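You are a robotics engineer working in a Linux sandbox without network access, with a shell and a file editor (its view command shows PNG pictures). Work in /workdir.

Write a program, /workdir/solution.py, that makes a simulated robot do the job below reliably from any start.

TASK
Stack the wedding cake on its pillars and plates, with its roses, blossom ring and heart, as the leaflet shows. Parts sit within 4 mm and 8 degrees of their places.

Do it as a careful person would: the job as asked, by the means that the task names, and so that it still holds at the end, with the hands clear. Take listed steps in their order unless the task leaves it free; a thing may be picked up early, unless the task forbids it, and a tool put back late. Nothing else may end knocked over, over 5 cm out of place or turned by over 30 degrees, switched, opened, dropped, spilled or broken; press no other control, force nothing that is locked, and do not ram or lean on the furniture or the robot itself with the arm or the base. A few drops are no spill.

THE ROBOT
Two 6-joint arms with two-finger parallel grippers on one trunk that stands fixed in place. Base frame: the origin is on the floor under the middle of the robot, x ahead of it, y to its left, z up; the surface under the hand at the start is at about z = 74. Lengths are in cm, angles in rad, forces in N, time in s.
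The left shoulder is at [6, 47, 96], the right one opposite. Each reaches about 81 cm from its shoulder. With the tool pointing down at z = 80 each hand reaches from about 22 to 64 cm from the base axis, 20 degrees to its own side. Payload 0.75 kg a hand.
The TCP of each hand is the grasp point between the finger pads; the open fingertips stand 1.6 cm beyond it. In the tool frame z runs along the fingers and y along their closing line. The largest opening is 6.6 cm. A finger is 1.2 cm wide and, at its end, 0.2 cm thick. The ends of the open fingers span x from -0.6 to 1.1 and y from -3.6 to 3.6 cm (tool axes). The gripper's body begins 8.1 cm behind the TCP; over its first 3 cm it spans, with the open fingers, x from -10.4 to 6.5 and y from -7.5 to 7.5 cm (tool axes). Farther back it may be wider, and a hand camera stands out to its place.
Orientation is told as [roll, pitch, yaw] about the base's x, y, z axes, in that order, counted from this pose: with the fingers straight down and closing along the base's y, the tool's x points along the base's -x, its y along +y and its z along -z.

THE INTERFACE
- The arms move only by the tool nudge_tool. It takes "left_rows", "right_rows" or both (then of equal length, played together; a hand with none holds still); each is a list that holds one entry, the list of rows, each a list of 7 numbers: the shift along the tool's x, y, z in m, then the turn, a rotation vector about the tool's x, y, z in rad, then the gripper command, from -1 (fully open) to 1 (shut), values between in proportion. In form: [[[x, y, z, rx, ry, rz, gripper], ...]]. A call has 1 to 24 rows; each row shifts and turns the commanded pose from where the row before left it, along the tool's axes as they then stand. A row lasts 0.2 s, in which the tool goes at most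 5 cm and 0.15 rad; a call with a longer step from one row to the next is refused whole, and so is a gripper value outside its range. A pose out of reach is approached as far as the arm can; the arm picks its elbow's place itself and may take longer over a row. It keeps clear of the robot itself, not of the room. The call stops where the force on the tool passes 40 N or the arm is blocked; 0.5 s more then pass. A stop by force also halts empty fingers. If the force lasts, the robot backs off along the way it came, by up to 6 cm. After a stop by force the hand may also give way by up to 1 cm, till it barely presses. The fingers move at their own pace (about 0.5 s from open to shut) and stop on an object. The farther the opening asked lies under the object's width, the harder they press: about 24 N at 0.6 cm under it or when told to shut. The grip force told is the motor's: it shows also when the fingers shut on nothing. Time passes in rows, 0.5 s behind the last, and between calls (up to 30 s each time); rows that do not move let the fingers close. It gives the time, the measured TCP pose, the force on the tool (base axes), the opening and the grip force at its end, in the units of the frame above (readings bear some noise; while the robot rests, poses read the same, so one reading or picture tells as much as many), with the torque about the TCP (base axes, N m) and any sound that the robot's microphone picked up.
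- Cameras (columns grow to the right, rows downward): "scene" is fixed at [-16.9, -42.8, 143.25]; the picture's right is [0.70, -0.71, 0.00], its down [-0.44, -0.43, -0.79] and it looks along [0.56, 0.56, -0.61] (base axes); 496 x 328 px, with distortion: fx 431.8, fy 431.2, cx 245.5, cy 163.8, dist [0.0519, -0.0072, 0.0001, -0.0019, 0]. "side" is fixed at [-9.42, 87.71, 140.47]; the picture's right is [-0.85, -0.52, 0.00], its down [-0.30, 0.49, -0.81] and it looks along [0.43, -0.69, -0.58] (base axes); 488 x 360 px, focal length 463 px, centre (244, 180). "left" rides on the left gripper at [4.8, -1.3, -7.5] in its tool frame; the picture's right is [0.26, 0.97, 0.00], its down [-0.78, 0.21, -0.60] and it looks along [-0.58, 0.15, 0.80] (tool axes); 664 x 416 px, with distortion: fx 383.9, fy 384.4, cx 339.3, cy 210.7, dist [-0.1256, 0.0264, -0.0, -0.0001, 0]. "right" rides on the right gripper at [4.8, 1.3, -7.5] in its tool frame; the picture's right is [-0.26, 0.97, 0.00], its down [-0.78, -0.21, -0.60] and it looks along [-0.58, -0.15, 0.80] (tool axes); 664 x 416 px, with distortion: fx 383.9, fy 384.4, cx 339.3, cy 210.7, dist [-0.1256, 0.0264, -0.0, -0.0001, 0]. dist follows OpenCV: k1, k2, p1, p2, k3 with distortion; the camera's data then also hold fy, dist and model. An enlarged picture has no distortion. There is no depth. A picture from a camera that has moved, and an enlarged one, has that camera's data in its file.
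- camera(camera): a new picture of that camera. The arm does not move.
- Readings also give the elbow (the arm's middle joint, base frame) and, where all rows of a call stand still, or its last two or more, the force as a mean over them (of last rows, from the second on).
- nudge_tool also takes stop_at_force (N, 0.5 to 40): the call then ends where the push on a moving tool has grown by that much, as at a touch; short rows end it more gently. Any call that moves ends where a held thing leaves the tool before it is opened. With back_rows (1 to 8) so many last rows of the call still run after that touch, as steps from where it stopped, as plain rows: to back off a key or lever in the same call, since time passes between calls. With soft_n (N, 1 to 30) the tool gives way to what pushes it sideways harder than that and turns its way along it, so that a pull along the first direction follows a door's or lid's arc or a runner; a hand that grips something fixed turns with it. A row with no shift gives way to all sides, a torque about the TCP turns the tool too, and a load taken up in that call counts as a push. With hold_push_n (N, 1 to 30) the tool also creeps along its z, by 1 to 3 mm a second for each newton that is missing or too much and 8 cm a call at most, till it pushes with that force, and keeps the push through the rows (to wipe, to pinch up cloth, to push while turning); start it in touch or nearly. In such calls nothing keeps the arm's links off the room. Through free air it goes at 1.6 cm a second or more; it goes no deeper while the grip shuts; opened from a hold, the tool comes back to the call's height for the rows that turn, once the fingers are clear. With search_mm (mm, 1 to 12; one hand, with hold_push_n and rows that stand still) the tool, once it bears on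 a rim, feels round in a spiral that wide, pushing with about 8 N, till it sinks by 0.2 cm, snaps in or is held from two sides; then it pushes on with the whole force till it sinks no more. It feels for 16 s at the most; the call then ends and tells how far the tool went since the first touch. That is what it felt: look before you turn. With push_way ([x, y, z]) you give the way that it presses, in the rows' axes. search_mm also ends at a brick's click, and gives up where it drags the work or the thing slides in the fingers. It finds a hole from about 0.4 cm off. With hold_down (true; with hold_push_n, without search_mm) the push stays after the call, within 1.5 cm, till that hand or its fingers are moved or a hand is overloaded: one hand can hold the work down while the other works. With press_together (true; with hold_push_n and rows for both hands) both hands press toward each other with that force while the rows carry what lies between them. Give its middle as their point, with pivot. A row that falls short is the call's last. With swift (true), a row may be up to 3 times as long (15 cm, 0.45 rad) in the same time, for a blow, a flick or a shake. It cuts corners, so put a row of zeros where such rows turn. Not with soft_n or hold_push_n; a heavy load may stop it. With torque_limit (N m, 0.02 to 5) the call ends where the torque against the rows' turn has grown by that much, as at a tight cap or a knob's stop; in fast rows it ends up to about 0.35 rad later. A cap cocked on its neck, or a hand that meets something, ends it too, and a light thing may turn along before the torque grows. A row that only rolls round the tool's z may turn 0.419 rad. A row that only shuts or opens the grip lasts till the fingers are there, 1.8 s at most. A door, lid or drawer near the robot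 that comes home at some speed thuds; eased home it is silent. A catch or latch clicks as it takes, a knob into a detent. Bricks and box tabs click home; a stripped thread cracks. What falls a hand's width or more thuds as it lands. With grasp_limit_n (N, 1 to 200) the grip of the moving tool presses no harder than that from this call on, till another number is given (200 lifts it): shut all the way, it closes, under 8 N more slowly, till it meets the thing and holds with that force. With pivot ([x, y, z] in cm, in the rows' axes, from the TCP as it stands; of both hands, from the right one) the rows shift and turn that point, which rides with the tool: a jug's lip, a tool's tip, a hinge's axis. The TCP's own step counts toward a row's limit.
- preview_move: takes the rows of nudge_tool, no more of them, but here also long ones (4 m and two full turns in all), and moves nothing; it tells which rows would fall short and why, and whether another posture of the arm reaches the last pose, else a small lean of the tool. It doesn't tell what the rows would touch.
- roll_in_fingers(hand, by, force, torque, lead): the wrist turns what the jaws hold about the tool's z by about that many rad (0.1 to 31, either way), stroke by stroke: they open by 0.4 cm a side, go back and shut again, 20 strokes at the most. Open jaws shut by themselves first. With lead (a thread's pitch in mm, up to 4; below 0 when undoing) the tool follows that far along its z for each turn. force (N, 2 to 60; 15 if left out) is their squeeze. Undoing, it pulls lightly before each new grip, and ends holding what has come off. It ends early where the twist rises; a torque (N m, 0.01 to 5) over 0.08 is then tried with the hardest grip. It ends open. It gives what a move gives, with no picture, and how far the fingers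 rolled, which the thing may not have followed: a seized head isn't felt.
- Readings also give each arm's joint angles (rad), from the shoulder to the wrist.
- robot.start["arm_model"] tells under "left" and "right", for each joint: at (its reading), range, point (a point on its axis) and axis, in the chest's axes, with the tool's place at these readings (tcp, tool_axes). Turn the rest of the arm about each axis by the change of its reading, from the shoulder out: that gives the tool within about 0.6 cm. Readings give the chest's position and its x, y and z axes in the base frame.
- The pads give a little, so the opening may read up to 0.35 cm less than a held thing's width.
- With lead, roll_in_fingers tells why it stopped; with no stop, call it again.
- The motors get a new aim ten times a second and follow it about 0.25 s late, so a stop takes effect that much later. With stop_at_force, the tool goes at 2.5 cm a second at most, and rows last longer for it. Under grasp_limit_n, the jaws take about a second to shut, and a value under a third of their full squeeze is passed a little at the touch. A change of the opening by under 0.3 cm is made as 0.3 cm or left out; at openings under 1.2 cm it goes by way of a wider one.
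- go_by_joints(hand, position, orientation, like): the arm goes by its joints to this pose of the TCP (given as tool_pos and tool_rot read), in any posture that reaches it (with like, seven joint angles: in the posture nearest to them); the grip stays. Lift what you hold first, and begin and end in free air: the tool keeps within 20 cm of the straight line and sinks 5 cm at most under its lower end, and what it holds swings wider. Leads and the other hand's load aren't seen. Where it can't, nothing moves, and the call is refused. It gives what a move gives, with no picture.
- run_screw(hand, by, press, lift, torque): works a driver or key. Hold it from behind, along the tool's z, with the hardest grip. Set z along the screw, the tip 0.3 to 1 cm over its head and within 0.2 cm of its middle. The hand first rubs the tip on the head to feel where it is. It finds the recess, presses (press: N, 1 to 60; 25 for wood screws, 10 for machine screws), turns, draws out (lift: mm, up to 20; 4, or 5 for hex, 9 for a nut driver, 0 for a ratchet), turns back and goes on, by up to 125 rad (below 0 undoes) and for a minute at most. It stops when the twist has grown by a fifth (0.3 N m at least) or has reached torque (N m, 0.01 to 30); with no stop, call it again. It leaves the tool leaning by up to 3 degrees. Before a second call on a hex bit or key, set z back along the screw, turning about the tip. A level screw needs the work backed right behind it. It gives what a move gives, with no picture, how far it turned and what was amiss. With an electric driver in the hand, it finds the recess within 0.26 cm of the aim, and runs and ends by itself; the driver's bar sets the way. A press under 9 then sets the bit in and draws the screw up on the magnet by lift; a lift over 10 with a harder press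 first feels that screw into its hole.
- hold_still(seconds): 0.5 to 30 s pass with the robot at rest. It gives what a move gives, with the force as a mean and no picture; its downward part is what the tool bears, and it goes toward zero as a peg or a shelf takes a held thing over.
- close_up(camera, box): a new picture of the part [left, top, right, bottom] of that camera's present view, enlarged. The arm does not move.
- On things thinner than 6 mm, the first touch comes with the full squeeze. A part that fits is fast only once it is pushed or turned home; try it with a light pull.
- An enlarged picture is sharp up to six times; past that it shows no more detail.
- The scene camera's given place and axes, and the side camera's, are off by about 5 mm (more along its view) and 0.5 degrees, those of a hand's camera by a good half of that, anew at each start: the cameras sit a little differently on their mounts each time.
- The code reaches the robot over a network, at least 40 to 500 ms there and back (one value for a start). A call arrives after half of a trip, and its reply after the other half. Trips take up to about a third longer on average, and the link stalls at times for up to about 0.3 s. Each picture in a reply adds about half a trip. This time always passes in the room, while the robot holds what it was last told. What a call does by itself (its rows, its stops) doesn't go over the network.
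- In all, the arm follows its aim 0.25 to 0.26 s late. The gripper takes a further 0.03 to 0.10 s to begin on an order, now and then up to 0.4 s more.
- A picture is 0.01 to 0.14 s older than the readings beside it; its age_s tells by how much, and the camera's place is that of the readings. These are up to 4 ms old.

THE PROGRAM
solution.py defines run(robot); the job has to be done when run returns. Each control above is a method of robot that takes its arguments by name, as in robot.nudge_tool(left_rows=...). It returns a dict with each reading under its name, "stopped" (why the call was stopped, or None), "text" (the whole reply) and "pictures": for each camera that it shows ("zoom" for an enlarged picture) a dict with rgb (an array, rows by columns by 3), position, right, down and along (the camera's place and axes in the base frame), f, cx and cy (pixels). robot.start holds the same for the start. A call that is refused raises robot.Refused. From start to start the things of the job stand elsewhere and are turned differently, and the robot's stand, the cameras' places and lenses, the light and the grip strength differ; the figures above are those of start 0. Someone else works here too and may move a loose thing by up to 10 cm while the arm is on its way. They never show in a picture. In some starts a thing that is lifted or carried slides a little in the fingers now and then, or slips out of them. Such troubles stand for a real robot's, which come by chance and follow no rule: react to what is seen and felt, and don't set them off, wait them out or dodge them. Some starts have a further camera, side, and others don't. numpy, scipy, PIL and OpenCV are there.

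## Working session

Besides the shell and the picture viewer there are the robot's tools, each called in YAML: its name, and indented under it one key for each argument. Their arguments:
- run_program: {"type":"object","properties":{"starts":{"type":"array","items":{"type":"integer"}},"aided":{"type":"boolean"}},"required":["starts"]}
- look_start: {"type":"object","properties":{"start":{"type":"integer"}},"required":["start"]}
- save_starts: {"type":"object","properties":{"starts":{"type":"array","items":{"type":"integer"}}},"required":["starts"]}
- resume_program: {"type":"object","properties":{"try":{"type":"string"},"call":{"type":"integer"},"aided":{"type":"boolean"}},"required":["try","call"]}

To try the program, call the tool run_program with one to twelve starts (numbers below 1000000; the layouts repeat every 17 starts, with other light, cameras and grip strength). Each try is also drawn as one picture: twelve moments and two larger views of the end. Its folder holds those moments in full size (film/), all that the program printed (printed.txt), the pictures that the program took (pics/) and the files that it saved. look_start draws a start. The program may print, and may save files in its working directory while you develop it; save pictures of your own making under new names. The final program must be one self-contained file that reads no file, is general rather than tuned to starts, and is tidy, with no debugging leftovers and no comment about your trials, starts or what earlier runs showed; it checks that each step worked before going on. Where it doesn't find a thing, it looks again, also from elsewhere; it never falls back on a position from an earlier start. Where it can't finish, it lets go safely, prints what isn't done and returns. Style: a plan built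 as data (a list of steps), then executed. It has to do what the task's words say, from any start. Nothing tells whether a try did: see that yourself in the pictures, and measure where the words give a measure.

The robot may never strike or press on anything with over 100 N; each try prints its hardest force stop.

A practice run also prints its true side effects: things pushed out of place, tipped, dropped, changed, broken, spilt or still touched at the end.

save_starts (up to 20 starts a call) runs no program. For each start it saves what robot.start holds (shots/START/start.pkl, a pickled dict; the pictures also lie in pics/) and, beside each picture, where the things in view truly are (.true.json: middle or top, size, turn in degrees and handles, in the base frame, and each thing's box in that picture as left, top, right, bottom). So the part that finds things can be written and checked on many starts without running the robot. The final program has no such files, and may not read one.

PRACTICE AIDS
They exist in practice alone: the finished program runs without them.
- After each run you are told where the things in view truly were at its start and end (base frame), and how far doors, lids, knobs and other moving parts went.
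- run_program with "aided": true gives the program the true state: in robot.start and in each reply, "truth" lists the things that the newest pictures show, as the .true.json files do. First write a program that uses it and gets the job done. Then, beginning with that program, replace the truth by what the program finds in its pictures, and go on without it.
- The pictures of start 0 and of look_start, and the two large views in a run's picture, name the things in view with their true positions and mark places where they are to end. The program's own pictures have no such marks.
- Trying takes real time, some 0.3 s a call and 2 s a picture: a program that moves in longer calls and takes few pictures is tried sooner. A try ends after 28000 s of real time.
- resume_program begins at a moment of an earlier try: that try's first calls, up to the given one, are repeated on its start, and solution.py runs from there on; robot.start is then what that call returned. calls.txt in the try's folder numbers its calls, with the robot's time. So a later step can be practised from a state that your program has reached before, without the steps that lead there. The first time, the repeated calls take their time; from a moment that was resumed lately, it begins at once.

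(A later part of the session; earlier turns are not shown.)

```bash
cd /workdir; ls; wc -l src/*.py; cat src/a_frames.py src/b_solids.py
```

```text
G.pkl
base.py
c1.py
c2.py
c3.py
cal7.pkl
core.py
dev_exp.py
dev_job.py
dev_rec.py
dev_survey.py
dl.py
dv.py
exp7.py
f1.py
g1.py
g2.py
g3.py
g4.py
geo.py
gfit.py
held.pkl
kin.py
mk.sh
mont.py
pics
plot.py
runs
shots
solution.py
src
start0
sub.py
surv.py
survey_run.py
t1.py
t10.py
t11.py
t12.py
t13.py
t14.py
t15.py
t16.py
t17.py
t18.py
t19.py
t2.py
t20.py
t21.py
t22.py
t23.py
t24.py
t25.py
t26.py
t27.py
t28.py
t29.py
t3.py
t30.py
t31.py
t32.py
t33.py
t34.py
t35.py
t36.py
t37.py
t38.py
t39.py
t4.py
t40.py
t41.py
t42.py
t5.py
t6.py
t7.py
t8.py
t9.py
view
   219 src/a_frames.py
   121 src/b_solids.py
   129 src/c_shapes.py
   342 src/d_vision.py
   219 src/e_room.py
   140 src/f_arm.py
   267 src/g_find.py
   285 src/h_bench.py
   195 src/i_grasp.py
   291 src/j_job.py
    10 src/k_run.py
  2218 total
"""Stacks the wedding cake as its leaflet shows.

Everything is found in the hand cameras' pictures by fitting solid models to their edges. A survey
calibrates both arms on the bottom tier and finds the parts. Each part is then grasped, held over
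its place, measured there by both cameras, lowered in, released and checked. Lengths are in cm.
"""
import itertools
from contextlib import suppress
from dataclasses import dataclass, replace

import cv2
import numpy as np
from scipy import ndimage
from scipy.optimize import least_squares, linear_sum_assignment
from scipy.spatial.transform import Rotation

HANDS = ("left", "right")
OTHER = {"left": "right", "right": "left"}
UP = np.array([0.0, 0.0, 1.0])
TABLE = 74.0
TRAY_TOP = TABLE + 0.8
WIDE_OPEN = 6.6
PAD = np.array([0.3, 0.0, 1.2])


# ---------------------------------------------------------------- frames

def unit(v):
    return v / (np.linalg.norm(v, axis=-1, keepdims=True) + 1e-12)


def cross(a, b):
    return a[..., [1, 2, 0]] * b[..., [2, 0, 1]] - a[..., [2, 0, 1]] * b[..., [1, 2, 0]]


def about(axis, angle):
    """Rotation matrices about the x, y or z axis (0, 1, 2)."""
    c, s = np.cos(angle), np.sin(angle)
    i, j = (axis + 1) % 3, (axis + 2) % 3
    turn = np.zeros(np.shape(angle) + (3, 3))
    turn[..., axis, axis] = 1
    turn[..., i, i] = turn[..., j, j] = c
    turn[..., j, i], turn[..., i, j] = s, -s
    return turn


def frame(place=(0, 0, 0), turn=np.eye(3)):
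    place = np.asarray(place, float)
    pose = np.zeros(np.broadcast_shapes(place.shape[:-1], turn.shape[:-2]) + (4, 4))
    pose[..., :3, :3], pose[..., :3, 3], pose[..., 3, 3] = turn, place, 1
    return pose


def standing(place, yaw=0.0):
    return frame(place, about(2, yaw))


def pointing(place, axis):
    """A frame whose z runs along the axis and whose y is level."""
    axis = unit(np.asarray(axis, float))
    return frame(place, about(2, np.arctan2(axis[1], axis[0])) @ about(1, np.arccos(np.clip(axis[2], -1, 1))))


def inverse(pose):
    back = np.swapaxes(pose[..., :3, :3], -1, -2)
    return frame(-(back @ pose[..., :3, 3:])[..., 0], back)


def carry(pose, points):
    return np.asarray(points, float) @ np.swapaxes(pose[..., :3, :3], -1, -2) + (
        pose[..., None, :3, 3] if np.ndim(points) > 1 else pose[..., :3, 3])


def shifted(pose, shift):
    moved = pose.copy()
    moved[..., :3, 3] += shift
    return moved


def twisted(pose, twist):
    """Shifts a pose by twist[:3] and turns it about its own origin by twist[3:]."""
    return frame(pose[:3, 3] + twist[:3], cv2.Rodrigues(np.array(twist[3:], float))[0] @ pose[:3, :3])


def twist_between(start, end):
    turn = Rotation.from_matrix(end[:3, :3] @ start[:3, :3].T).as_rotvec()
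    return np.r_[end[:3, 3] - start[:3, 3], turn]


def apart(one, two):
    """How unlike two poses are, in cm, with a turn counted at the length of a hand."""
    return np.linalg.norm(twist_between(one, two) * [1, 1, 1, 12, 12, 12])


def yaw_of(pose):
    return np.arctan2(pose[1, 0] - pose[0, 1], pose[0, 0] + pose[1, 1])


def lean_of(pose):
    return np.arccos(np.clip(pose[2, 2], -1, 1))


def wrapped(angle, period=2 * np.pi):
    return (angle + period / 2) % period - period / 2


def circle(radius, count, phase=0.0):
    angles = phase + 2 * np.pi * np.arange(count) / count
    return radius * np.c_[np.cos(angles), np.sin(angles)]


# ---------------------------------------------------------------- kinematics

SHOULDER = {"left": np.array([6.0, 47.0, 96.0]), "right": np.array([6.0, -47.0, 96.0])}
SIDE = {"left": 1, "right": -1}
UPPER_ARM, FOREARM, WRIST_TO_TCP = np.array([5.955, 0.0, 30.0]), 30.0, 19.97
JOINT_LOW = np.array([-3.054, -1.815, 0.035, -3.054, -1.833, -3.054])
JOINT_HIGH = np.array([3.054, 1.222, 3.107, 3.054, 2.199, 3.054])
FLANGE_TO_TOOL = np.array([[0, 0, 1.0], [0, 1, 0], [-1, 0, 0]])
FINGERS_DOWN = np.diag([-1.0, 1.0, -1.0])


def chain(hand, q):
    """The tool's pose, and each joint's axis and a point on it."""
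    sign = -SIDE[hand]
    waist = about(2, sign * q[0])
    upper = waist @ about(1, q[1])
    fore = upper @ about(1, q[2] - np.pi / 2)
    rolled = fore @ about(0, sign * q[3])
    bent = rolled @ about(1, q[4])
    elbow = SHOULDER[hand] + upper @ UPPER_ARM
    wrist = elbow + fore[:, 0] * FOREARM
    tool = frame(wrist + bent[:, 0] * WRIST_TO_TCP, bent @ about(0, sign * q[5]) @ FLANGE_TO_TOOL)
    axes = np.array([sign * UP, waist[:, 1], waist[:, 1], sign * fore[:, 0], rolled[:, 1], sign * bent[:, 0]])
    return tool, axes, np.array([SHOULDER[hand], SHOULDER[hand], elbow, wrist, wrist, wrist])


def joints_for(hand, tool):
    """Elbow-up joint angles for tool poses; NaN where they are out of reach."""
    sign = -SIDE[hand]
    wrist = tool[..., :3, 3] - tool[..., :3, 2] * WRIST_TO_TCP - SHOULDER[hand]
    waist, radius = np.arctan2(wrist[..., 1], wrist[..., 0]), np.hypot(wrist[..., 0], wrist[..., 1])
    upper, kink = np.linalg.norm(UPPER_ARM), np.arctan2(UPPER_ARM[0], UPPER_ARM[2])
    cosine = ((wrist ** 2).sum(-1) - upper ** 2 - FOREARM ** 2) / (2 * upper * FOREARM)
    bend = np.arccos(np.where(abs(cosine) <= 1, cosine, np.nan))
    shoulder = (np.arctan2(radius, wrist[..., 2]) - kink
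                - np.arctan2(FOREARM * np.sin(bend), upper + FOREARM * np.cos(bend)))
    fore = about(2, waist) @ about(1, shoulder + bend + kink - np.pi / 2)
    rest = np.swapaxes(fore, -1, -2) @ tool[..., :3, :3] @ FLANGE_TO_TOOL.T
    return np.stack([sign * waist, shoulder, bend + kink,
                     sign * np.arctan2(rest[..., 1, 0], -rest[..., 2, 0]),
                     np.arccos(np.clip(rest[..., 0, 0], -1, 1)),
                     sign * np.arctan2(rest[..., 0, 1], rest[..., 0, 2])], -1)


def tool_turn(heading, tilt, roll=0.0):
    """Fingers tilted from straight down toward the heading; at roll 0 the camera is underneath."""
    return about(2, heading) @ about(1, -np.asarray(tilt)) @ FINGERS_DOWN @ about(2, roll)


def read_pose(reply, hand):
    return frame(reply[hand + "_tool_pos"],
                 Rotation.from_euler("xyz", reply[hand + "_tool_rot"]).as_matrix() @ FINGERS_DOWN)


def camera_pose(picture):
    axes = np.array([picture["right"], picture["down"], picture["along"]], float).T
    return frame(picture["position"], Rotation.from_matrix(axes).as_matrix())


class Calibration:
    """Where an arm's tool and camera truly are: joint offsets, sag under gravity and the camera's seat."""

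    SPREAD = np.r_[[0.02] * 3, [0.04] * 3, 0.0005, 0.001, 0.02, 0.02, [0.3] * 3, [0.008] * 3]

    def __init__(self, hand, mount):
        self.hand, self.given_mount = hand, mount
        self.values = np.zeros(16)
        self.info = np.diag(self.SPREAD ** -2.0)

    def loads(self, q):
        tool, axes, points = chain(self.hand, q)
        masses = ((0.8, (points[1] + points[2]) / 2, 2), (0.9, (points[2] + points[3]) / 2, 3),
                  (1.0, points[3] + 8 * tool[:3, 2] - tool[:3, 0], 6))
        torque = np.zeros(6)
        for mass, centre, carriers in masses:
            torque[:carriers] += (cross(centre - points, -0.0981 * mass * UP) * axes).sum(1)[:carriers]
        return np.diag(torque)[:, 1:5]

    def offsets(self, q):
        return self.values[:6] + self.loads(q) @ self.values[6:10]

    def tool(self, q):
        return chain(self.hand, q + self.offsets(q))[0]

    def joints(self, tool):
        """The joint readings at which the tool truly has this pose; for many poses, without the sag."""
        q = joints_for(self.hand, tool) - self.values[:6]
        return q - self.loads(q) @ self.values[6:10] if q.ndim == 1 else q

    def mount(self):
        return twisted(self.given_mount, self.values[10:])

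    def sensitivity(self, q):
        """How the values move the tool, and the camera besides, as twists about the TCP."""
        tool, axes, points = chain(self.hand, q + self.offsets(q))
        by_joint = np.vstack([cross(axes, tool[:3, 3] - points).T, axes.T])
        turn = tool[:3, :3]
        seat = np.zeros((6, 16))
        seat[:3, 10:13] = seat[3:, 13:] = turn
        seat[:3, 13:] = cross(turn @ self.mount()[:3, 3], turn.T).T
        return np.hstack([by_joint, by_joint @ self.loads(q), np.zeros((6, 6))]), seat

    def error(self):
        return self.values

    def update(self, step):
        self.values = self.values + step


# ---------------------------------------------------------------- solid models

PAINTS = ("white", "green", "gold", "pink", "red", "purple", "dark")
PAINT_RANGES = np.float32([  # hue, its half range, least and most tint
    (0, 180, 0, 0.4), (-114, 20, 0.3, 9), (-62, 12, 0.5, 9), (23, 14, 0.45, 1.3), (10, 10, 0.8, 9), (83, 10, 0.5, 9),
    (0, 180, 0, 9)])


class Solid:
    """A convex body lofted through rings of points, which run anticlockwise and upward."""

    def __init__(self, rings, paint, weight=1.0, creases=None, step=0.2):
        rings = np.asarray(rings, float)
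        self.rings, self.paint, self.weight = rings, paint, weight
        ahead = np.roll(rings, -1, 1)
        sides = unit(cross(ahead[1:] - rings[:-1], rings[1:] - ahead[:-1]))
        caps = unit(cross(rings[[0, -1]], ahead[[0, -1]]).sum(1)) * [[-1], [1]]
        count = rings.shape[1]
        levels = np.concatenate([np.tile(caps[0], (1, count, 1)), sides, np.tile(caps[1], (1, count, 1))])
        corners = rings.reshape(-1, 3)
        self.normals = np.vstack([sides.reshape(-1, 3), caps])
        self.offsets = (corners @ self.normals.T).max(0)
        self.centre, self.half = (corners.min(0) + corners.max(0)) / 2, np.ptp(corners, axis=0) / 2
        self.radius = np.linalg.norm(corners - self.centre, axis=1).max()
        start, end, one, two = (np.concatenate([a.reshape(-1, 3), b.reshape(-1, 3)]) for a, b in (
            (rings, rings[:-1]), (ahead, rings[1:]), (levels[:-1], np.roll(sides, 1, 1)), (levels[1:], sides)))
        sharp = (one * two).sum(1) < 0.6
        if creases is not None:
            sharp[:len(corners)] = np.repeat([ring in creases for ring in range(len(rings))], count)
        self.edges = edge_samples(start, end, one, two, sharp, paint, weight, step)

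    def hides(self, eye, points, margin):
        """Whether the solid, grown by the margin, lies between the eye and each point."""
        at_eye = self.normals @ eye - self.offsets - margin
        slope = (points - eye) @ self.normals.T
        meet = -at_eye / np.where(abs(slope) < 1e-9, 1e-9, slope)
        entering = slope < -1e-9
        return np.where(entering, meet, 0).max(1).clip(0) < np.where(entering, 1, meet).min(1).clip(None, 1)


def edge_samples(start, end, one, two, sharp, paint, weight, step):
    """Rows of: point, direction, the two faces' normals, sharpness, paint and weight."""
    length = np.linalg.norm(end - start, axis=1)
    counts = np.ceil(length / step - 0.13).clip(1).astype(int)
    edge = np.repeat(np.arange(len(start)), counts)
    share = (np.arange(len(edge)) - (np.cumsum(counts) - counts)[edge] + 0.5) / counts[edge]
    return np.c_[start[edge] + share[:, None] * (end - start)[edge], unit(end - start)[edge], one[edge], two[edge],
                 sharp[edge], np.full(len(edge), PAINTS.index(paint)), weight * (length / counts)[edge].clip(0, 0.4)]


def ring_at(outline, z):
    return np.c_[outline, np.full(len(outline), z)]


def lathe(profile, paint, at=(0, 0), count=20, **options):
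    return Solid([ring_at(circle(radius, count) + at, z) for radius, z in profile], paint, **options)


def oblong(x0, x1, y0, y1):
    return np.array([[x0, y0], [x1, y0], [x1, y1], [x0, y1]], float)


def block(x0, x1, y0, y1, z0, z1, paint, **options):
    return Solid([ring_at(oblong(x0, x1, y0, y1), z) for z in (z0, z1)], paint, **options)


def mark(outline, z, facing, paint, weight=1.0):
    """The rim of a hole in a level face that looks up (facing 1) or down (-1)."""
    ring = ring_at(outline, z)
    normal = np.tile(facing * UP, (len(ring), 1))
    return edge_samples(ring, np.roll(ring, -1, 0), normal, normal, np.ones(len(ring)), paint, weight, 0.2)


class Shape:
    def __init__(self, solids, marks=()):
        self.solids = solids
        edges = np.vstack([solid.edges for solid in solids] + list(marks))
        self.edges = edges[edges[:, 14] > 0]
        self.centres = np.array([solid.centre for solid in solids])
        self.radii = np.array([solid.radius for solid in solids])
        self.corners = np.vstack([solid.rings.reshape(-1, 3) for solid in solids])
        self.centre = (self.corners.min(0) + self.corners.max(0)) / 2
        self.radius = np.linalg.norm(self.corners - self.centre, axis=1).max()
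        self.skin = edges[np.unique(np.round(edges[:, :3] / (0.3 + 0.12 * self.radius)), axis=0, return_index=True)[1], :3]

    def distance(self, points, far):
        """How far the points are from the surface, at the least, and counted no farther than far."""
        gaps = np.full(len(points), far, np.float32)
        for solid in self.solids:
            near = np.flatnonzero((abs(points - solid.centre) < solid.half + far).all(1))
            if len(near):
                gaps[near] = np.minimum(gaps[near], (points[near] @ solid.normals.T - solid.offsets).max(1))
        return gaps

    def hides(self, eye, points, margin):
        rays, towards = points - eye, self.centres - eye
        lengths = np.linalg.norm(rays, axis=1)[:, None]
        along = rays @ towards.T / lengths
        grown = self.radii + abs(margin)
        close = ((towards ** 2).sum(1) - along ** 2 < grown ** 2) & (along - grown < lengths) & (along > -grown)
        hidden = np.zeros(len(points), bool)
        for index in np.flatnonzero(close.any(0)):
            some = np.flatnonzero(close[:, index] & ~hidden)
            hidden[some] = self.solids[index].hides(eye, points[some], margin)
        return hidden


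class Hoop(Shape):
    """A shape that can be seen through along its upright bore."""

    def __init__(self, solids, marks, bore):
        super().__init__(solids, marks)
        self.bore = bore

    def hides(self, eye, points, margin):
        rays = points - eye
        shares = (np.array([[0], [self.corners[:, 2].max()]]) - eye[2]) / np.where(abs(rays[:, 2]) < 1e-9, 1e-9, rays[:, 2])
        mouths = eye[:2] + shares.clip(0, 1)[..., None] * rays[:, :2]
        return super().hides(eye, points, margin) & (np.linalg.norm(mouths, axis=-1).max(0) > self.bore)
```

```bash
cd /workdir; cat src/c_shapes.py src/e_room.py src/f_arm.py
```

```text
# ---------------------------------------------------------------- the parts, the room and the grippers

STEM = 1.14
PLATE_FEET, PLATE_FACE = 0.77, 1.06
HEIGHT = {"long": 6.2, "short": 4.6, "large": 3.4, "small": 3.4, "pink": 3.1, "red": 3.6, "ring": 1.3, "heart": 5.05,
          "bottom": 8.3, "middle": 6.4, "top": 5.8}
ICING = {"bottom": 6.51, "middle": 4.58, "top": 3.9}
CUPS, CUP_RIM = circle(7.23, 4), 7.7
PEGS = {"bottom": circle(5.25, 4, np.pi / 4), "middle": circle(3.85, 4, np.pi / 4)}
TRAY_HALF, TRAY_CUP_RIM = np.array([12.5, 13.0]), 0.8 + 1.2
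TRAY_CUPS = {"left": np.array([[-8.3, -10.1], [-2.7, -10.1], [-2.7, -4.9]]),
             "right": np.array([[-8.3, 10.1], [-2.7, 10.1], [-2.7, 4.9], [-8.3, 4.9]])}
TRAY_PEGS = {hand: np.array([[x, -SIDE[hand] * y] for x in (2.5, 7.5) for y in (4.9, 10.1)]) for hand in HANDS}
LEAFLET_HALF = 22.2


def square(half):
    return oblong(-half, half, -half, half)


def peg(at, z, paint):
    return lathe([(0.42, z), (0.42, z + 0.65), (0.31, z + 0.94)], paint, at, 16, creases=[0])


def tier(kind, radius, base, ribbon, extras=(), marks=()):
    top, count = ICING[kind], int(24 + 2 * radius)
    icing = [(radius, ribbon), (radius, top - 0.5), (radius - 0.04, top - 0.3), (radius - 0.15, top - 0.15),
             (radius - 0.3, top - 0.04), (radius - 0.5, top)]
    return Shape([lathe([(0.79, top), (0.79, HEIGHT[kind])], "green"),
                  lathe(icing, "white", count=count, weight=0.15, creases=[], step=0.6),
                  lathe([(radius + 0.25, base), (radius + 0.25, ribbon)], "pink", count=count, weight=0.3, step=0.6),
                  *(peg(at, top, "gold") for at in PEGS.get(kind, ())), *extras],
                 [mark(circle(0.38, 16), HEIGHT[kind], 1, "green"), *marks])


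def pillar(length):
    return Shape([lathe([(0.99, 0), (0.99, 0.27)], "white", creases=[0]),
                  lathe([(0.99, length - 0.27), (0.99, length)], "white", creases=[1]),
                  lathe([(0.87, 0.27), (0.87, length - 0.27)], "white", creases=[], weight=0.5)],
                 [mark(circle(0.58, 16), 0, -1, "white"), mark(circle(0.58, 16), length, 1, "white")])


def plate(radius, feet):
    post = [ring_at(square(half), z) for half, z in ((0.71, PLATE_FACE), (0.71, 2.97), (0.51, 3.4))]
    return Shape([lathe([(radius, PLATE_FEET), (radius, PLATE_FACE)], "white", count=48, weight=0.3, step=0.5),
                  Solid(post, "white"),
                  *(lathe([(0.19, 0), (0.42, 0.29), (0.42, PLATE_FEET)], "white", at, 16, creases=[]) for at in feet)])


def stem(paint):
    return lathe([(0.1, 0), (0.2, 0.32), (0.2, STEM)], paint, count=12, creases=[], weight=2, step=0.1)


def rose(paint, bloom):
    return Shape([stem("green"), lathe([(0.66, STEM), (0.66, STEM + 0.3)], "green", creases=[0]),
                  lathe(bloom, paint, creases=[], weight=0.2)])


def heart():
    angles = np.linspace(-0.75, 2.6, 12)
    x, z = np.vstack([[0, 1.5], np.c_[0.95 + 1.15 * np.cos(angles), 3.9 + 1.15 * np.sin(angles)]]).T
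    lobes = []
    for side in (1, -1):
        lobe = Solid([np.c_[side * x, np.full(len(x), side * y), z] for y in (0.29, -0.29)], "gold", weight=0.6)
        lobe.edges = lobe.edges[side * lobe.edges[:, 0] > 0.1]
        lobes.append(lobe)
    return Shape([stem("gold"), lathe([(0.67, STEM), (0.67, STEM + 0.23)], "gold", creases=[]), *lobes])


def tray(hand):
    x, y = TRAY_HALF
    return Shape([block(-x, x, -y, y, 0, 0.8, "purple", step=0.7, creases=[1], weight=0.5),
                  *(lathe([(0.67, 0.8), (0.67, TRAY_CUP_RIM)], "purple", at, 12, weight=0) for at in TRAY_CUPS[hand]),
                  *(lathe([(0.42, 0.8), (0.42, 1.74)], "purple", at, 8, weight=0) for at in TRAY_PEGS[hand])])


def finger(side):
    """One finger in the tool frame, with the jaws shut."""
    def mirrored(*rings):
        return (np.array(rings) * [1, side, 1])[:, ::side]

    root = ring_at(np.array([[-2.18, 0.55], [1.53, 0.55], [1.89, 2.6], [-2.28, 2.6]]), -3.9)
    blade = Solid(mirrored(root, ring_at(oblong(-0.19, 0.81, 0.01, 0.14), 1.6)), "dark", step=0.15)
    blade.edges[:, 12] = 0
    blade.edges = blade.edges[blade.edges[:, 2] > -2.2]
    x, z = (circle(1.2, 12) + [1.45, -5.15]).T
    knuckle = mirrored(*(np.c_[x, np.full(12, y), z] for y in (2.65, 0.74)))
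    heel = mirrored(ring_at(oblong(-3.0, 1.6, 0.8, 2.8), -8.1), ring_at(oblong(-2.3, 1.6, 0.55, 2.7), -3.9))
    return Shape([blade, Solid(knuckle, "dark", weight=0), Solid(heel, "dark", weight=0)])


def blocks(*sizes):
    """A shape that only takes up room and hides things."""
    return Shape([block(*size, "dark", weight=0, step=100) for size in sizes])


TIER_HOLE = mark(square(0.74), 0, -1, "white", 3)
SHAPES = {
    "bottom": tier("bottom", 8.8, 1.0, 2.02,
                   [lathe([(11.2, 0), (11.2, 1.0)], "gold", count=48, weight=0.3, step=0.8),
                    *(lathe([(0.67, ICING["bottom"]), (0.67, CUP_RIM)], "green", at) for at in CUPS)],
                   [mark(circle(0.39, 16) + at, CUP_RIM, 1, "green") for at in CUPS]),
    "middle": tier("middle", 5.97, 0, 1.09, marks=[TIER_HOLE]),
    "top": tier("top", 3.9, 0, 1.0, marks=[TIER_HOLE]),
    "long": pillar(HEIGHT["long"]),
    "short": pillar(HEIGHT["short"]),
    "large": plate(7.18, PEGS["bottom"]),
    "small": plate(5.15, PEGS["middle"]),
    "pink": rose("pink", [(0.68, 1.34), (1.09, 1.9), (1.33, 2.69), (0.7, 3.0)]),
    "red": rose("red", [(0.79, 1.34), (1.35, 2.07), (1.58, 2.98), (0.85, 3.5)]),
    "ring": Hoop([lathe([(1.88, 0), (1.88, 0.85)], "green", count=24, creases=[0], weight=0.5),
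                  lathe([(1.95, 0.85), (1.95, 1.1), (1.1, HEIGHT["ring"] - 0.01)], "pink", weight=0)],
                 [mark(circle(1.05, 20), 0, -1, "dark"), mark(circle(0.86, 20), HEIGHT["ring"], 1, "dark", 2)], 0.76),
    "heart": heart(),
    "left tray": tray("left"),
    "right tray": tray("right"),
    "leaflet": Shape([Solid([ring_at(oblong(x, x + 0.3, -LEAFLET_HALF, LEAFLET_HALF), z)
                             for x, z in ((0, 0.1), (15.25, 26.5))], "white", step=1.0),
                      Solid([ring_at(oblong(x, 15.4, -LEAFLET_HALF - 1.5, LEAFLET_HALF + 1.5), z)
                             for x, z in ((0.4, 0.2), (15.3, 26))], "white", weight=0, step=100)]),
    "finger+": finger(1),
    "finger-": finger(-1),
    "hand": blocks((-2.2, 2.2, -7.5, 7.5, -10.5, -7.5), (-3.4, 3.4, -3, 3, -22, -8.5),
                   (-10.4, -3.4, -2.3, 2.3, -13, -9.3), (2.2, 6.5, -2.3, 2.3, -9.5, -7.3)),
    "link": blocks((-3.2, 3.2, -3.2, 3.2, -3, 33)),
    "stand": blocks((-25, 17.8, -58, 58, 70, 83), (-1, 13, 40, 54, 83, 99), (-1, 13, -54, -40, 83, 99)),
}


# ---------------------------------------------------------------- clearance, routes and viewpoints

def skin(solid, step):
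    """Points all over a solid that is lofted between two four-cornered rings."""
    def shares(one, two):
        return np.linspace(0, 1, int(np.ceil(np.linalg.norm(two - one, axis=-1).max() / step)) + 1)

    low, high = solid.rings
    points = []
    for share in shares(low, high):
        a, b, c, d = low + share * (high - low)
        u, v = shares(a, b)[:, None, None], shares(a, d)[:, None]
        sheet = (1 - v) * (a + u * (b - a)) + v * (d + u * (c - d))
        points += [sheet.reshape(-1, 3)] if share in (0, 1) else [sheet[0], sheet[-1], sheet[1:-1, 0], sheet[1:-1, -1]]
    return np.vstack(points)


def gripper_skin():
    """Rows of: a point of the shut gripper, how it moves with the opening, and the room that it wants."""
    blade, knuckle, heel = SHAPES["finger+"].solids
    finger_points = np.vstack([skin(blade, 0.7), knuckle.rings[:, ::2].reshape(-1, 3), skin(heel, 1.7)])
    body = np.vstack([skin(solid, 2.3) for solid in SHAPES["hand"].solids])
    points = np.vstack([finger_points, finger_points * [1, -1, 1], body])
    travel = np.r_[np.full(len(finger_points), 0.5), np.full(len(finger_points), -0.5), np.zeros(len(body))]
    return np.c_[points, travel, 0.5 * ramp(points[:, 2], 0, -9)]


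GRIPPER_SKIN = gripper_skin()
FAR = 2.5
REST = np.array([-0.15, -0.2, 1.75, 0.0, 1.35, 0.0])
ALOFT = np.array([-0.1, 1.15, 0.0, 1.45])
DETOURS = np.array([  # up, toward the shoulder, back along the fingers
    (3, 0, 0), (7, 0, 0), (6, 5, 0), (13, 0, 0), (12, 8, 0), (20, 4, 0), (20, 14, 0), (3, 12, 0), (28, 10, 0),
    (1, 0, 5), (4, 0, 10)])


def arm_points(hand, tools):
    """The elbow and the wrist for these tool poses."""
    q = np.nan_to_num(joints_for(hand, tools))
    elbow = SHOULDER[hand] + about(2, -SIDE[hand] * q[..., 0]) @ about(1, q[..., 1]) @ UPPER_ARM
    return elbow, tools[..., :3, 3] - WRIST_TO_TCP * tools[..., :3, 2]


def gripper_bodies(tool, opening):
    return [(SHAPES["hand"], tool), *((finger.shape, tool @ finger.pose) for finger in fingers_of(None, opening))]


def arm_bodies(hand, tool, opening):
    elbow, wrist = arm_points(hand, tool)
    return [*gripper_bodies(tool, opening), (SHAPES["link"], pointing(elbow, wrist - elbow)),
            (SHAPES["link"], pointing(SHOULDER[hand], elbow - SHOULDER[hand]))]


class Room:
    """The table, the robot's stand and some bodies, each given as a shape and its pose."""

    def __init__(self, bodies):
        self.bodies = []
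        for shape, pose in [(SHAPES["stand"], frame()), *bodies]:
            corners = carry(pose, shape.corners)
            self.bodies.append((shape, inverse(pose), corners.min(0), corners.max(0)))

    def gaps(self, points, far=FAR):
        x, y, z = columns = np.ascontiguousarray(points.reshape(-1, 3).T, np.float32)
        gaps = np.minimum(z - TABLE, far)
        least, most = columns.min(1) - far, columns.max(1) + far
        for shape, back, low, high in self.bodies:
            if (low < most).all() and (high > least).all():
                low, high = np.float32(low - far), np.float32(high + far)
                near = np.flatnonzero((z < high[2]) & (z > low[2]) & (x > low[0]) & (x < high[0])
                                      & (y > low[1]) & (y < high[1]))
                if len(near):
                    gaps[near] = np.minimum(gaps[near], shape.distance(carry(back, columns[:, near].T), far))
        return gaps.reshape(points.shape[:-1])

    def clearance(self, hand, tools, opening, load=None):
        """The room to spare around an arm, and what it holds, at each of these tool poses."""
        points = GRIPPER_SKIN[:, :3] + np.outer(GRIPPER_SKIN[:, 3], [0, opening, 0])
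        spare = (self.gaps(carry(tools, points), FAR + 0.5) - GRIPPER_SKIN[:, 4]).min(-1)
        elbow, wrist = arm_points(hand, tools)
        forearm = wrist[..., None, :] + np.linspace(0, 1, 7)[:, None] * (elbow - wrist)[..., None, :]
        spare = np.minimum(spare, self.gaps(forearm, FAR + 4).min(-1) - 4)
        if load is not None:
            spare = np.minimum(spare, self.gaps(carry(tools @ load.pose, load.shape.skin)).min(-1))
        return spare

    def in_sight(self, eyes, points):
        """Whether each point can be seen from each eye."""
        towards = eyes[:, None] - points
        reach = np.minimum(0.35 * np.arange(1, 17) ** 1.45, np.linalg.norm(towards, axis=-1, keepdims=True) - 3)
        return self.gaps(points[:, None] + unit(towards)[..., None, :] * reach[..., None], 0.1).min(-1) > 0


def awkwardness(q, care=1.0):
    """Zero for an easy posture, growing toward the joints' limits and the arm's singular postures."""
    spare = np.minimum(q - JOINT_LOW, JOINT_HIGH - q).min(-1)
    spare = np.minimum.reduce([spare - 0.08 * care, q[..., 2] - 0.5 * care, q[..., 4] - 0.22 * care])
    return np.where(spare > 0, ramp(spare, 0.35, 0) ** 2, np.inf)


def first_fit(costs, test, batch=24, most=720):
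    """The index with the least cost after adding test(indices), which is slow and never below zero."""
    order = np.argsort(costs)[:min(most, np.isfinite(costs).sum())]
    best, least = None, np.inf
    for start in range(0, len(order), batch):
        some = order[start:start + batch]
        if costs[some[0]] >= least:
            break
        total = costs[some] + test(some)
        if total.min() < least:
            best, least = some[total.argmin()], total.min()
    return best


def gazes(arm, target, distances, elevations, rolls=(0.0, 0.7, -0.7, np.pi), aims=(0.3, 0.6), headings=24):
    """Tool poses from which the hand's camera looks at the target."""
    heading, distance, elevation, roll, aim = (grid.ravel() for grid in np.meshgrid(
        np.arange(headings) * 2 * np.pi / headings, distances, np.radians(elevations), rolls, aims))
    sight = tool_turn(heading, np.pi / 2 - elevation, roll)
    turn = sight @ about(1, aim)
    tools = frame(target - sight[:, :, 2] * distance[:, None] - turn @ arm.calibration.mount()[:3, 3], turn)
    return tools[np.isfinite(awkwardness(arm.calibration.joints(tools)))]


def sight_lines(arm, tools, points):
    """For each tool pose and point, the direction toward it over the distance; zero where the camera misses it."""
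    cameras = tools @ arm.calibration.mount()
    local = carry(inverse(cameras), points)
    u, v = (local[..., k] / local[..., 2].clip(1e-3) for k in (0, 1))
    column, row = (np.round((flat + 1) * 20).astype(int).clip(0, 40) for flat in (u, v))
    towards = points - cameras[:, None, :3, 3]
    return towards / (towards ** 2).sum(-1, keepdims=True) * arm.field_of_view()[row, column][..., None]


def insight(lines):
    """What sight lines tell about where their points are, as information matrices."""
    return (lines ** 2).sum(-1)[..., None, None] * np.eye(3) - lines[..., :, None] * lines[..., None, :]


def best_gaze(arm, room, screens, tools, points, known):
    """The tool pose with a clear way in the room that, past the screens, tells most about the points; and that."""
    def gain(lines):
        squares = (np.swapaxes(lines, 0, 1) @ axes) ** 2
        grown = sizes[:, None] + squares.sum(-1, keepdims=True)
        return np.log((grown / sizes[:, None]).prod(-1) * (1 - (squares / grown).sum(-1))).mean(0)

    def test(some):
        open_lines = lines[some] * screens.in_sight(carry(tools[some], eye[None])[:, 0], points)[..., None]
        spare = room.clearance(arm.hand, tools[some], arm.opening)
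        return np.where(spare > 1.8, gains[some] - gain(open_lines), np.inf)

    eye, q = arm.calibration.mount()[:3, 3], arm.calibration.joints(tools)
    (sizes, axes), lines = np.linalg.eigh(known), sight_lines(arm, tools, points)
    gains = gain(lines)
    costs = 0.01 * (abs(q - arm.q) * [3, 3, 2, 1, 1, 1]).max(1) + 0.1 * awkwardness(q) - gains
    for _ in range(8):
        best = first_fit(costs, test)
        if best is None:
            break
        if find_route(arm, room, REST, q[best], margins=[1.7]) is not None:
            shown = screens.in_sight(carry(tools[best], eye)[None], points)[0]
            return tools[best], insight(lines[best] * shown[:, None])
        costs[np.linalg.norm(tools - tools[best], axis=(1, 2)) < 6] = np.inf
    return None, 0.0


def leg(arm, start, end, straight):
    """Closely spaced joint readings from one posture to another, by the joints or along a line."""
    one, two = arm.calibration.tool(start), arm.calibration.tool(end)
    twist = twist_between(one, two)
    count = int(max(np.linalg.norm(twist[:3]) / 1.5, abs(end - start).max() / 0.06)) + 1
    shares = np.arange(1, count + 1)[:, None] / count
    if not straight:
        return start + shares * (end - start)
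    path = np.array([arm.calibration.joints(twisted(one, share * twist)) for share in shares[:-1]] + [end])
    smooth = abs(np.diff(np.vstack([start, path]), axis=0)).max() < 0.25
    return path if smooth and np.isfinite(awkwardness(path[:-1])).all() else None


def paced(path, speed):
    """Every so many readings of a path, starting and ending gently."""
    count = int(np.ceil(len(path) / speed)) + 2
    steps = np.minimum(np.arange(1, count + 1), np.arange(count, 0, -1)).clip(None, 2.5)
    marks = np.cumsum(steps) / steps.sum() * len(path) - 1
    return np.array([np.interp(marks, np.arange(len(path)), angles) for angles in path.T]).T


def find_route(arm, room, start, goal, margins=(1.7, 1.0, 0.5)):
    """A clear way between two postures, as a list of joint readings, or None. What is held stays level if it can."""
    def raised(tool):
        ways = np.array([UP, unit((SHOULDER[arm.hand] - tool[:3, 3]) * [1, 1, 0]), -tool[:3, 2]])
        vias = [arm.calibration.joints(shifted(tool, shift)) for shift in DETOURS @ ways]
        return [[]] + [[via] for via in vias if np.isfinite(awkwardness(via))]

    def passage(one, two, straight):
        """A leg and the least room along it; near the ends, less is wanted."""
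        key = (one.tobytes(), two.tobytes(), straight)
        if key not in tried:
            path, least = leg(arm, one, two, straight), -np.inf
            if path is not None:
                tools = np.array([arm.calibration.tool(q) for q in path])
                away = np.linalg.norm(tools[:, None, :3, 3] - ends[:, :3, 3], axis=-1)
                spare = room.clearance(arm.hand, tools, arm.opening, arm.held)
                least = spare[spare < (at_ends - 0.15 + 0.25 * (away - 1).clip(0)).min(1)].min(initial=np.inf)
            tried[key] = path, least
        return tried[key]

    ends = np.array([arm.calibration.tool(start), arm.calibration.tool(goal)])
    at_ends, tried = room.clearance(arm.hand, ends, arm.opening, arm.held), {}
    overhead = [np.r_[q[0], ALOFT, q[5]] for q in (start, goal)]
    ways = [[start, *first, *between, *last, goal] for first in raised(ends[0]) for last in raised(ends[1])
            for between in ([], [REST], overhead)]
    ways.sort(key=lambda way: (abs(np.diff(way, axis=0)) * [3, 3, 2, 1, 1, 1]).max(1).sum() + 0.05 * len(way))
    for margin, straight, way in itertools.product(margins, (True, False) if arm.held else (False,), ways):
        if all(passage(one, two, straight)[1] >= margin for one, two in zip(way, way[1:])):
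            return np.vstack([passage(one, two, straight)[0] for one, two in zip(way, way[1:])])
    return None


# ---------------------------------------------------------------- an arm

class Trouble(Exception):
    """A step did not go as planned."""


class Lost(Trouble):
    """A part is not where it was believed to be; it was last known at this place."""

    def __init__(self, part, place):
        super().__init__(f"a part ({part.kind}) is not where it should be")
        self.part, self.place = part, place


def white_balance(rgb):
    colours = cv2.blur(rgb, (5, 5)).reshape(-1, 3).astype(float)
    colours = colours[colours.max(1) < 245]
    white = colours[colours.min(1) >= np.percentile(colours.min(1), 92)].mean(0)
    return white.mean() / white


class Arm:
    """Moves an arm by its joint readings, making up for the play that friction leaves in the joints."""

    def __init__(self, robot, hand):
        self.robot, self.hand = robot, hand
        self.lens = robot.start["pictures"][hand]
        self.calibration = Calibration(hand, inverse(read_pose(robot.start, hand)) @ camera_pose(self.lens))
        self.other = self.balance = None
        self.grip, self.held = -1.0, None
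        self.read(robot.start)
        self.command, self.bias, self.slack = self.q, np.zeros(6), Slack()

    def read(self, reply):
        self.q = joints_for(self.hand, read_pose(reply, self.hand))
        self.opening = reply[self.hand + "_gripper_width"]

    def tool(self):
        return self.posture().tool()

    def joints(self, tool):
        """The joint readings for a tool pose near the present one."""
        return self.calibration.joints(twisted(tool, -self.slack.twist))

    def posture(self):
        return Posture(self.calibration, self.q, self.opening, self.slack)

    def field_of_view(self):
        """Which directions the camera sees past the fingers, on a grid of slopes from -1 to 1."""
        u, v = np.meshgrid(*[np.linspace(-1, 1, 41)] * 2)
        mount = self.calibration.mount()
        points = carry(mount, 20 * np.c_[u.ravel(), v.ravel(), np.ones(u.size)])
        free = (abs(u) < 0.88) & (abs(v) < 0.55)
        for finger in fingers_of(self.hand, self.opening):
            back = inverse(finger.pose)
            free &= ~finger.shape.hides(carry(back, mount[:3, 3]), carry(back, points), 0.3).reshape(u.shape)
        return free

    def play(self, q):
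        """How far each joint's command leads it while it turns backward, and while it turns forward."""
        load = abs(self.calibration.loads(q).sum(1))
        return np.radians([[-0.1, -0.15 - 0.16 * load[1], -0.25, 0, -0.15, 0], [0.1, 0.55, 0.3, 0, 0.1, 0]])

    def rows_between(self, one, two):
        move = inverse(one) @ two
        turn = Rotation.from_matrix(move[:3, :3]).as_rotvec()
        count = int(max(np.linalg.norm(move[:3, 3]) / 4.8, np.linalg.norm(turn) / 0.145)) + 1
        return [[*(Rotation.from_rotvec(-turn * k / count).apply(move[:3, 3]) / count / 100), *(turn / count), self.grip]
                for k in range(count)]

    def send(self, rows, **options):
        rows = np.array(rows, float).tolist()
        for start in range(0, len(rows), 24):
            reply = self.robot.nudge_tool(**{self.hand + "_rows": [rows[start:start + 24]]}, **options)
            self.read(reply)
            self.other.read(reply)
            if reply["stopped"]:
                self.command = self.q
                self.read(self.robot.hold_still(seconds=1.0))
            if self.held and self.opening < 0.25:
                self.command = self.q if start + 24 < len(rows) else self.command
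                part, self.held = self.held, None
                raise Lost(part, carry(self.tool(), PAD))
            if reply["stopped"]:
                raise Trouble(f"the {self.hand} arm was stopped: {reply['stopped']}")

    def follow(self, path, learn=0.0):
        """Passes through these joint readings, a row each, and learns this share of what it misses at the end."""
        if not np.isfinite(path).all():
            raise Trouble(f"the {self.hand} arm does not reach")
        rows, previous, pose = [], self.q, chain(self.hand, self.command)[0]
        lag = self.command - self.bias - self.q
        for q in path:
            lag = lag + 0.85 * (abs(q - previous) > 0.0006) * (np.where(q < previous, *self.play(q)) - lag)
            previous, before, pose = q, pose, chain(self.hand, q + lag + self.bias)[0]
            rows += self.rows_between(before, pose)
        self.command = previous + lag + self.bias
        self.send(rows + [[0] * 6 + [self.grip]] * 2)
        self.bias = self.bias + learn * (previous - self.q)

    def loosen(self, distance):
        """Allows for the calibration's error changing over a short move."""
        self.slack = Slack(0.05 + 0.02 * distance, 0.002 + 0.0005 * distance, self.slack.twist)

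    def glide(self, tool, step=0.7, learn=0.0):
        """Goes a short way along a line."""
        start, twist = self.tool(), twist_between(self.tool(), tool)
        distance = np.linalg.norm(twist[:3]) + 5 * np.linalg.norm(twist[3:])
        self.loosen(distance)
        shares = np.linspace(0, 1, int(distance / step) + 2)[1:]
        self.follow([self.joints(twisted(start, share * twist)) for share in shares], learn)

    def settle(self, tool, point, way, tolerance=0.06):
        """Comes to a pose along the way, and again till friction leaves this point of the tool near enough."""
        if apart(self.tool(), tool) > 1.3:
            self.glide(shifted(tool, -0.8 * way), step=0.5)
        self.loosen(0.5)
        for attempt in range(6):
            path = [self.joints(shifted(tool, -back * way)) for back in (0.6, 0.85, 0.6, 0.35, 0.15, 0)]
            self.follow(path, learn=1.5 / (2 + attempt))
            miss = carry(self.tool(), point) - carry(tool, point)
            if np.linalg.norm(miss - 0.7 * (miss @ way) * way) < tolerance + 0.015 * attempt:
                break

    def set_opening(self, opening, force=200):
        self.grip = float(np.clip(1 - 2 * opening / WIDE_OPEN, -1, 1))
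        self.send([[0] * 6 + [self.grip]] * 2, grasp_limit_n=force)

    def frame_around(self, centre, radius):
        """The box of the camera's picture that holds this ball."""
        height, width = self.lens["rgb"].shape[:2]
        local = carry(inverse(self.tool() @ self.calibration.mount()), centre)
        flat = local[:2] / max(local[2], 1.0)
        bend = 1 + self.lens["dist"][0] * (flat @ flat) + self.lens["dist"][1] * (flat @ flat) ** 2
        share = np.clip(2 * radius * self.lens["f"] / max(local[2], 1.0) / height, 0.2, 1)
        half = share * np.array([width, height]) / 2
        middle = np.clip(flat * bend * self.lens["f"] + [self.lens["cx"], self.lens["cy"]], half, [width, height] - half)
        return np.round(np.r_[middle - half, middle + half]).astype(int).tolist()
```

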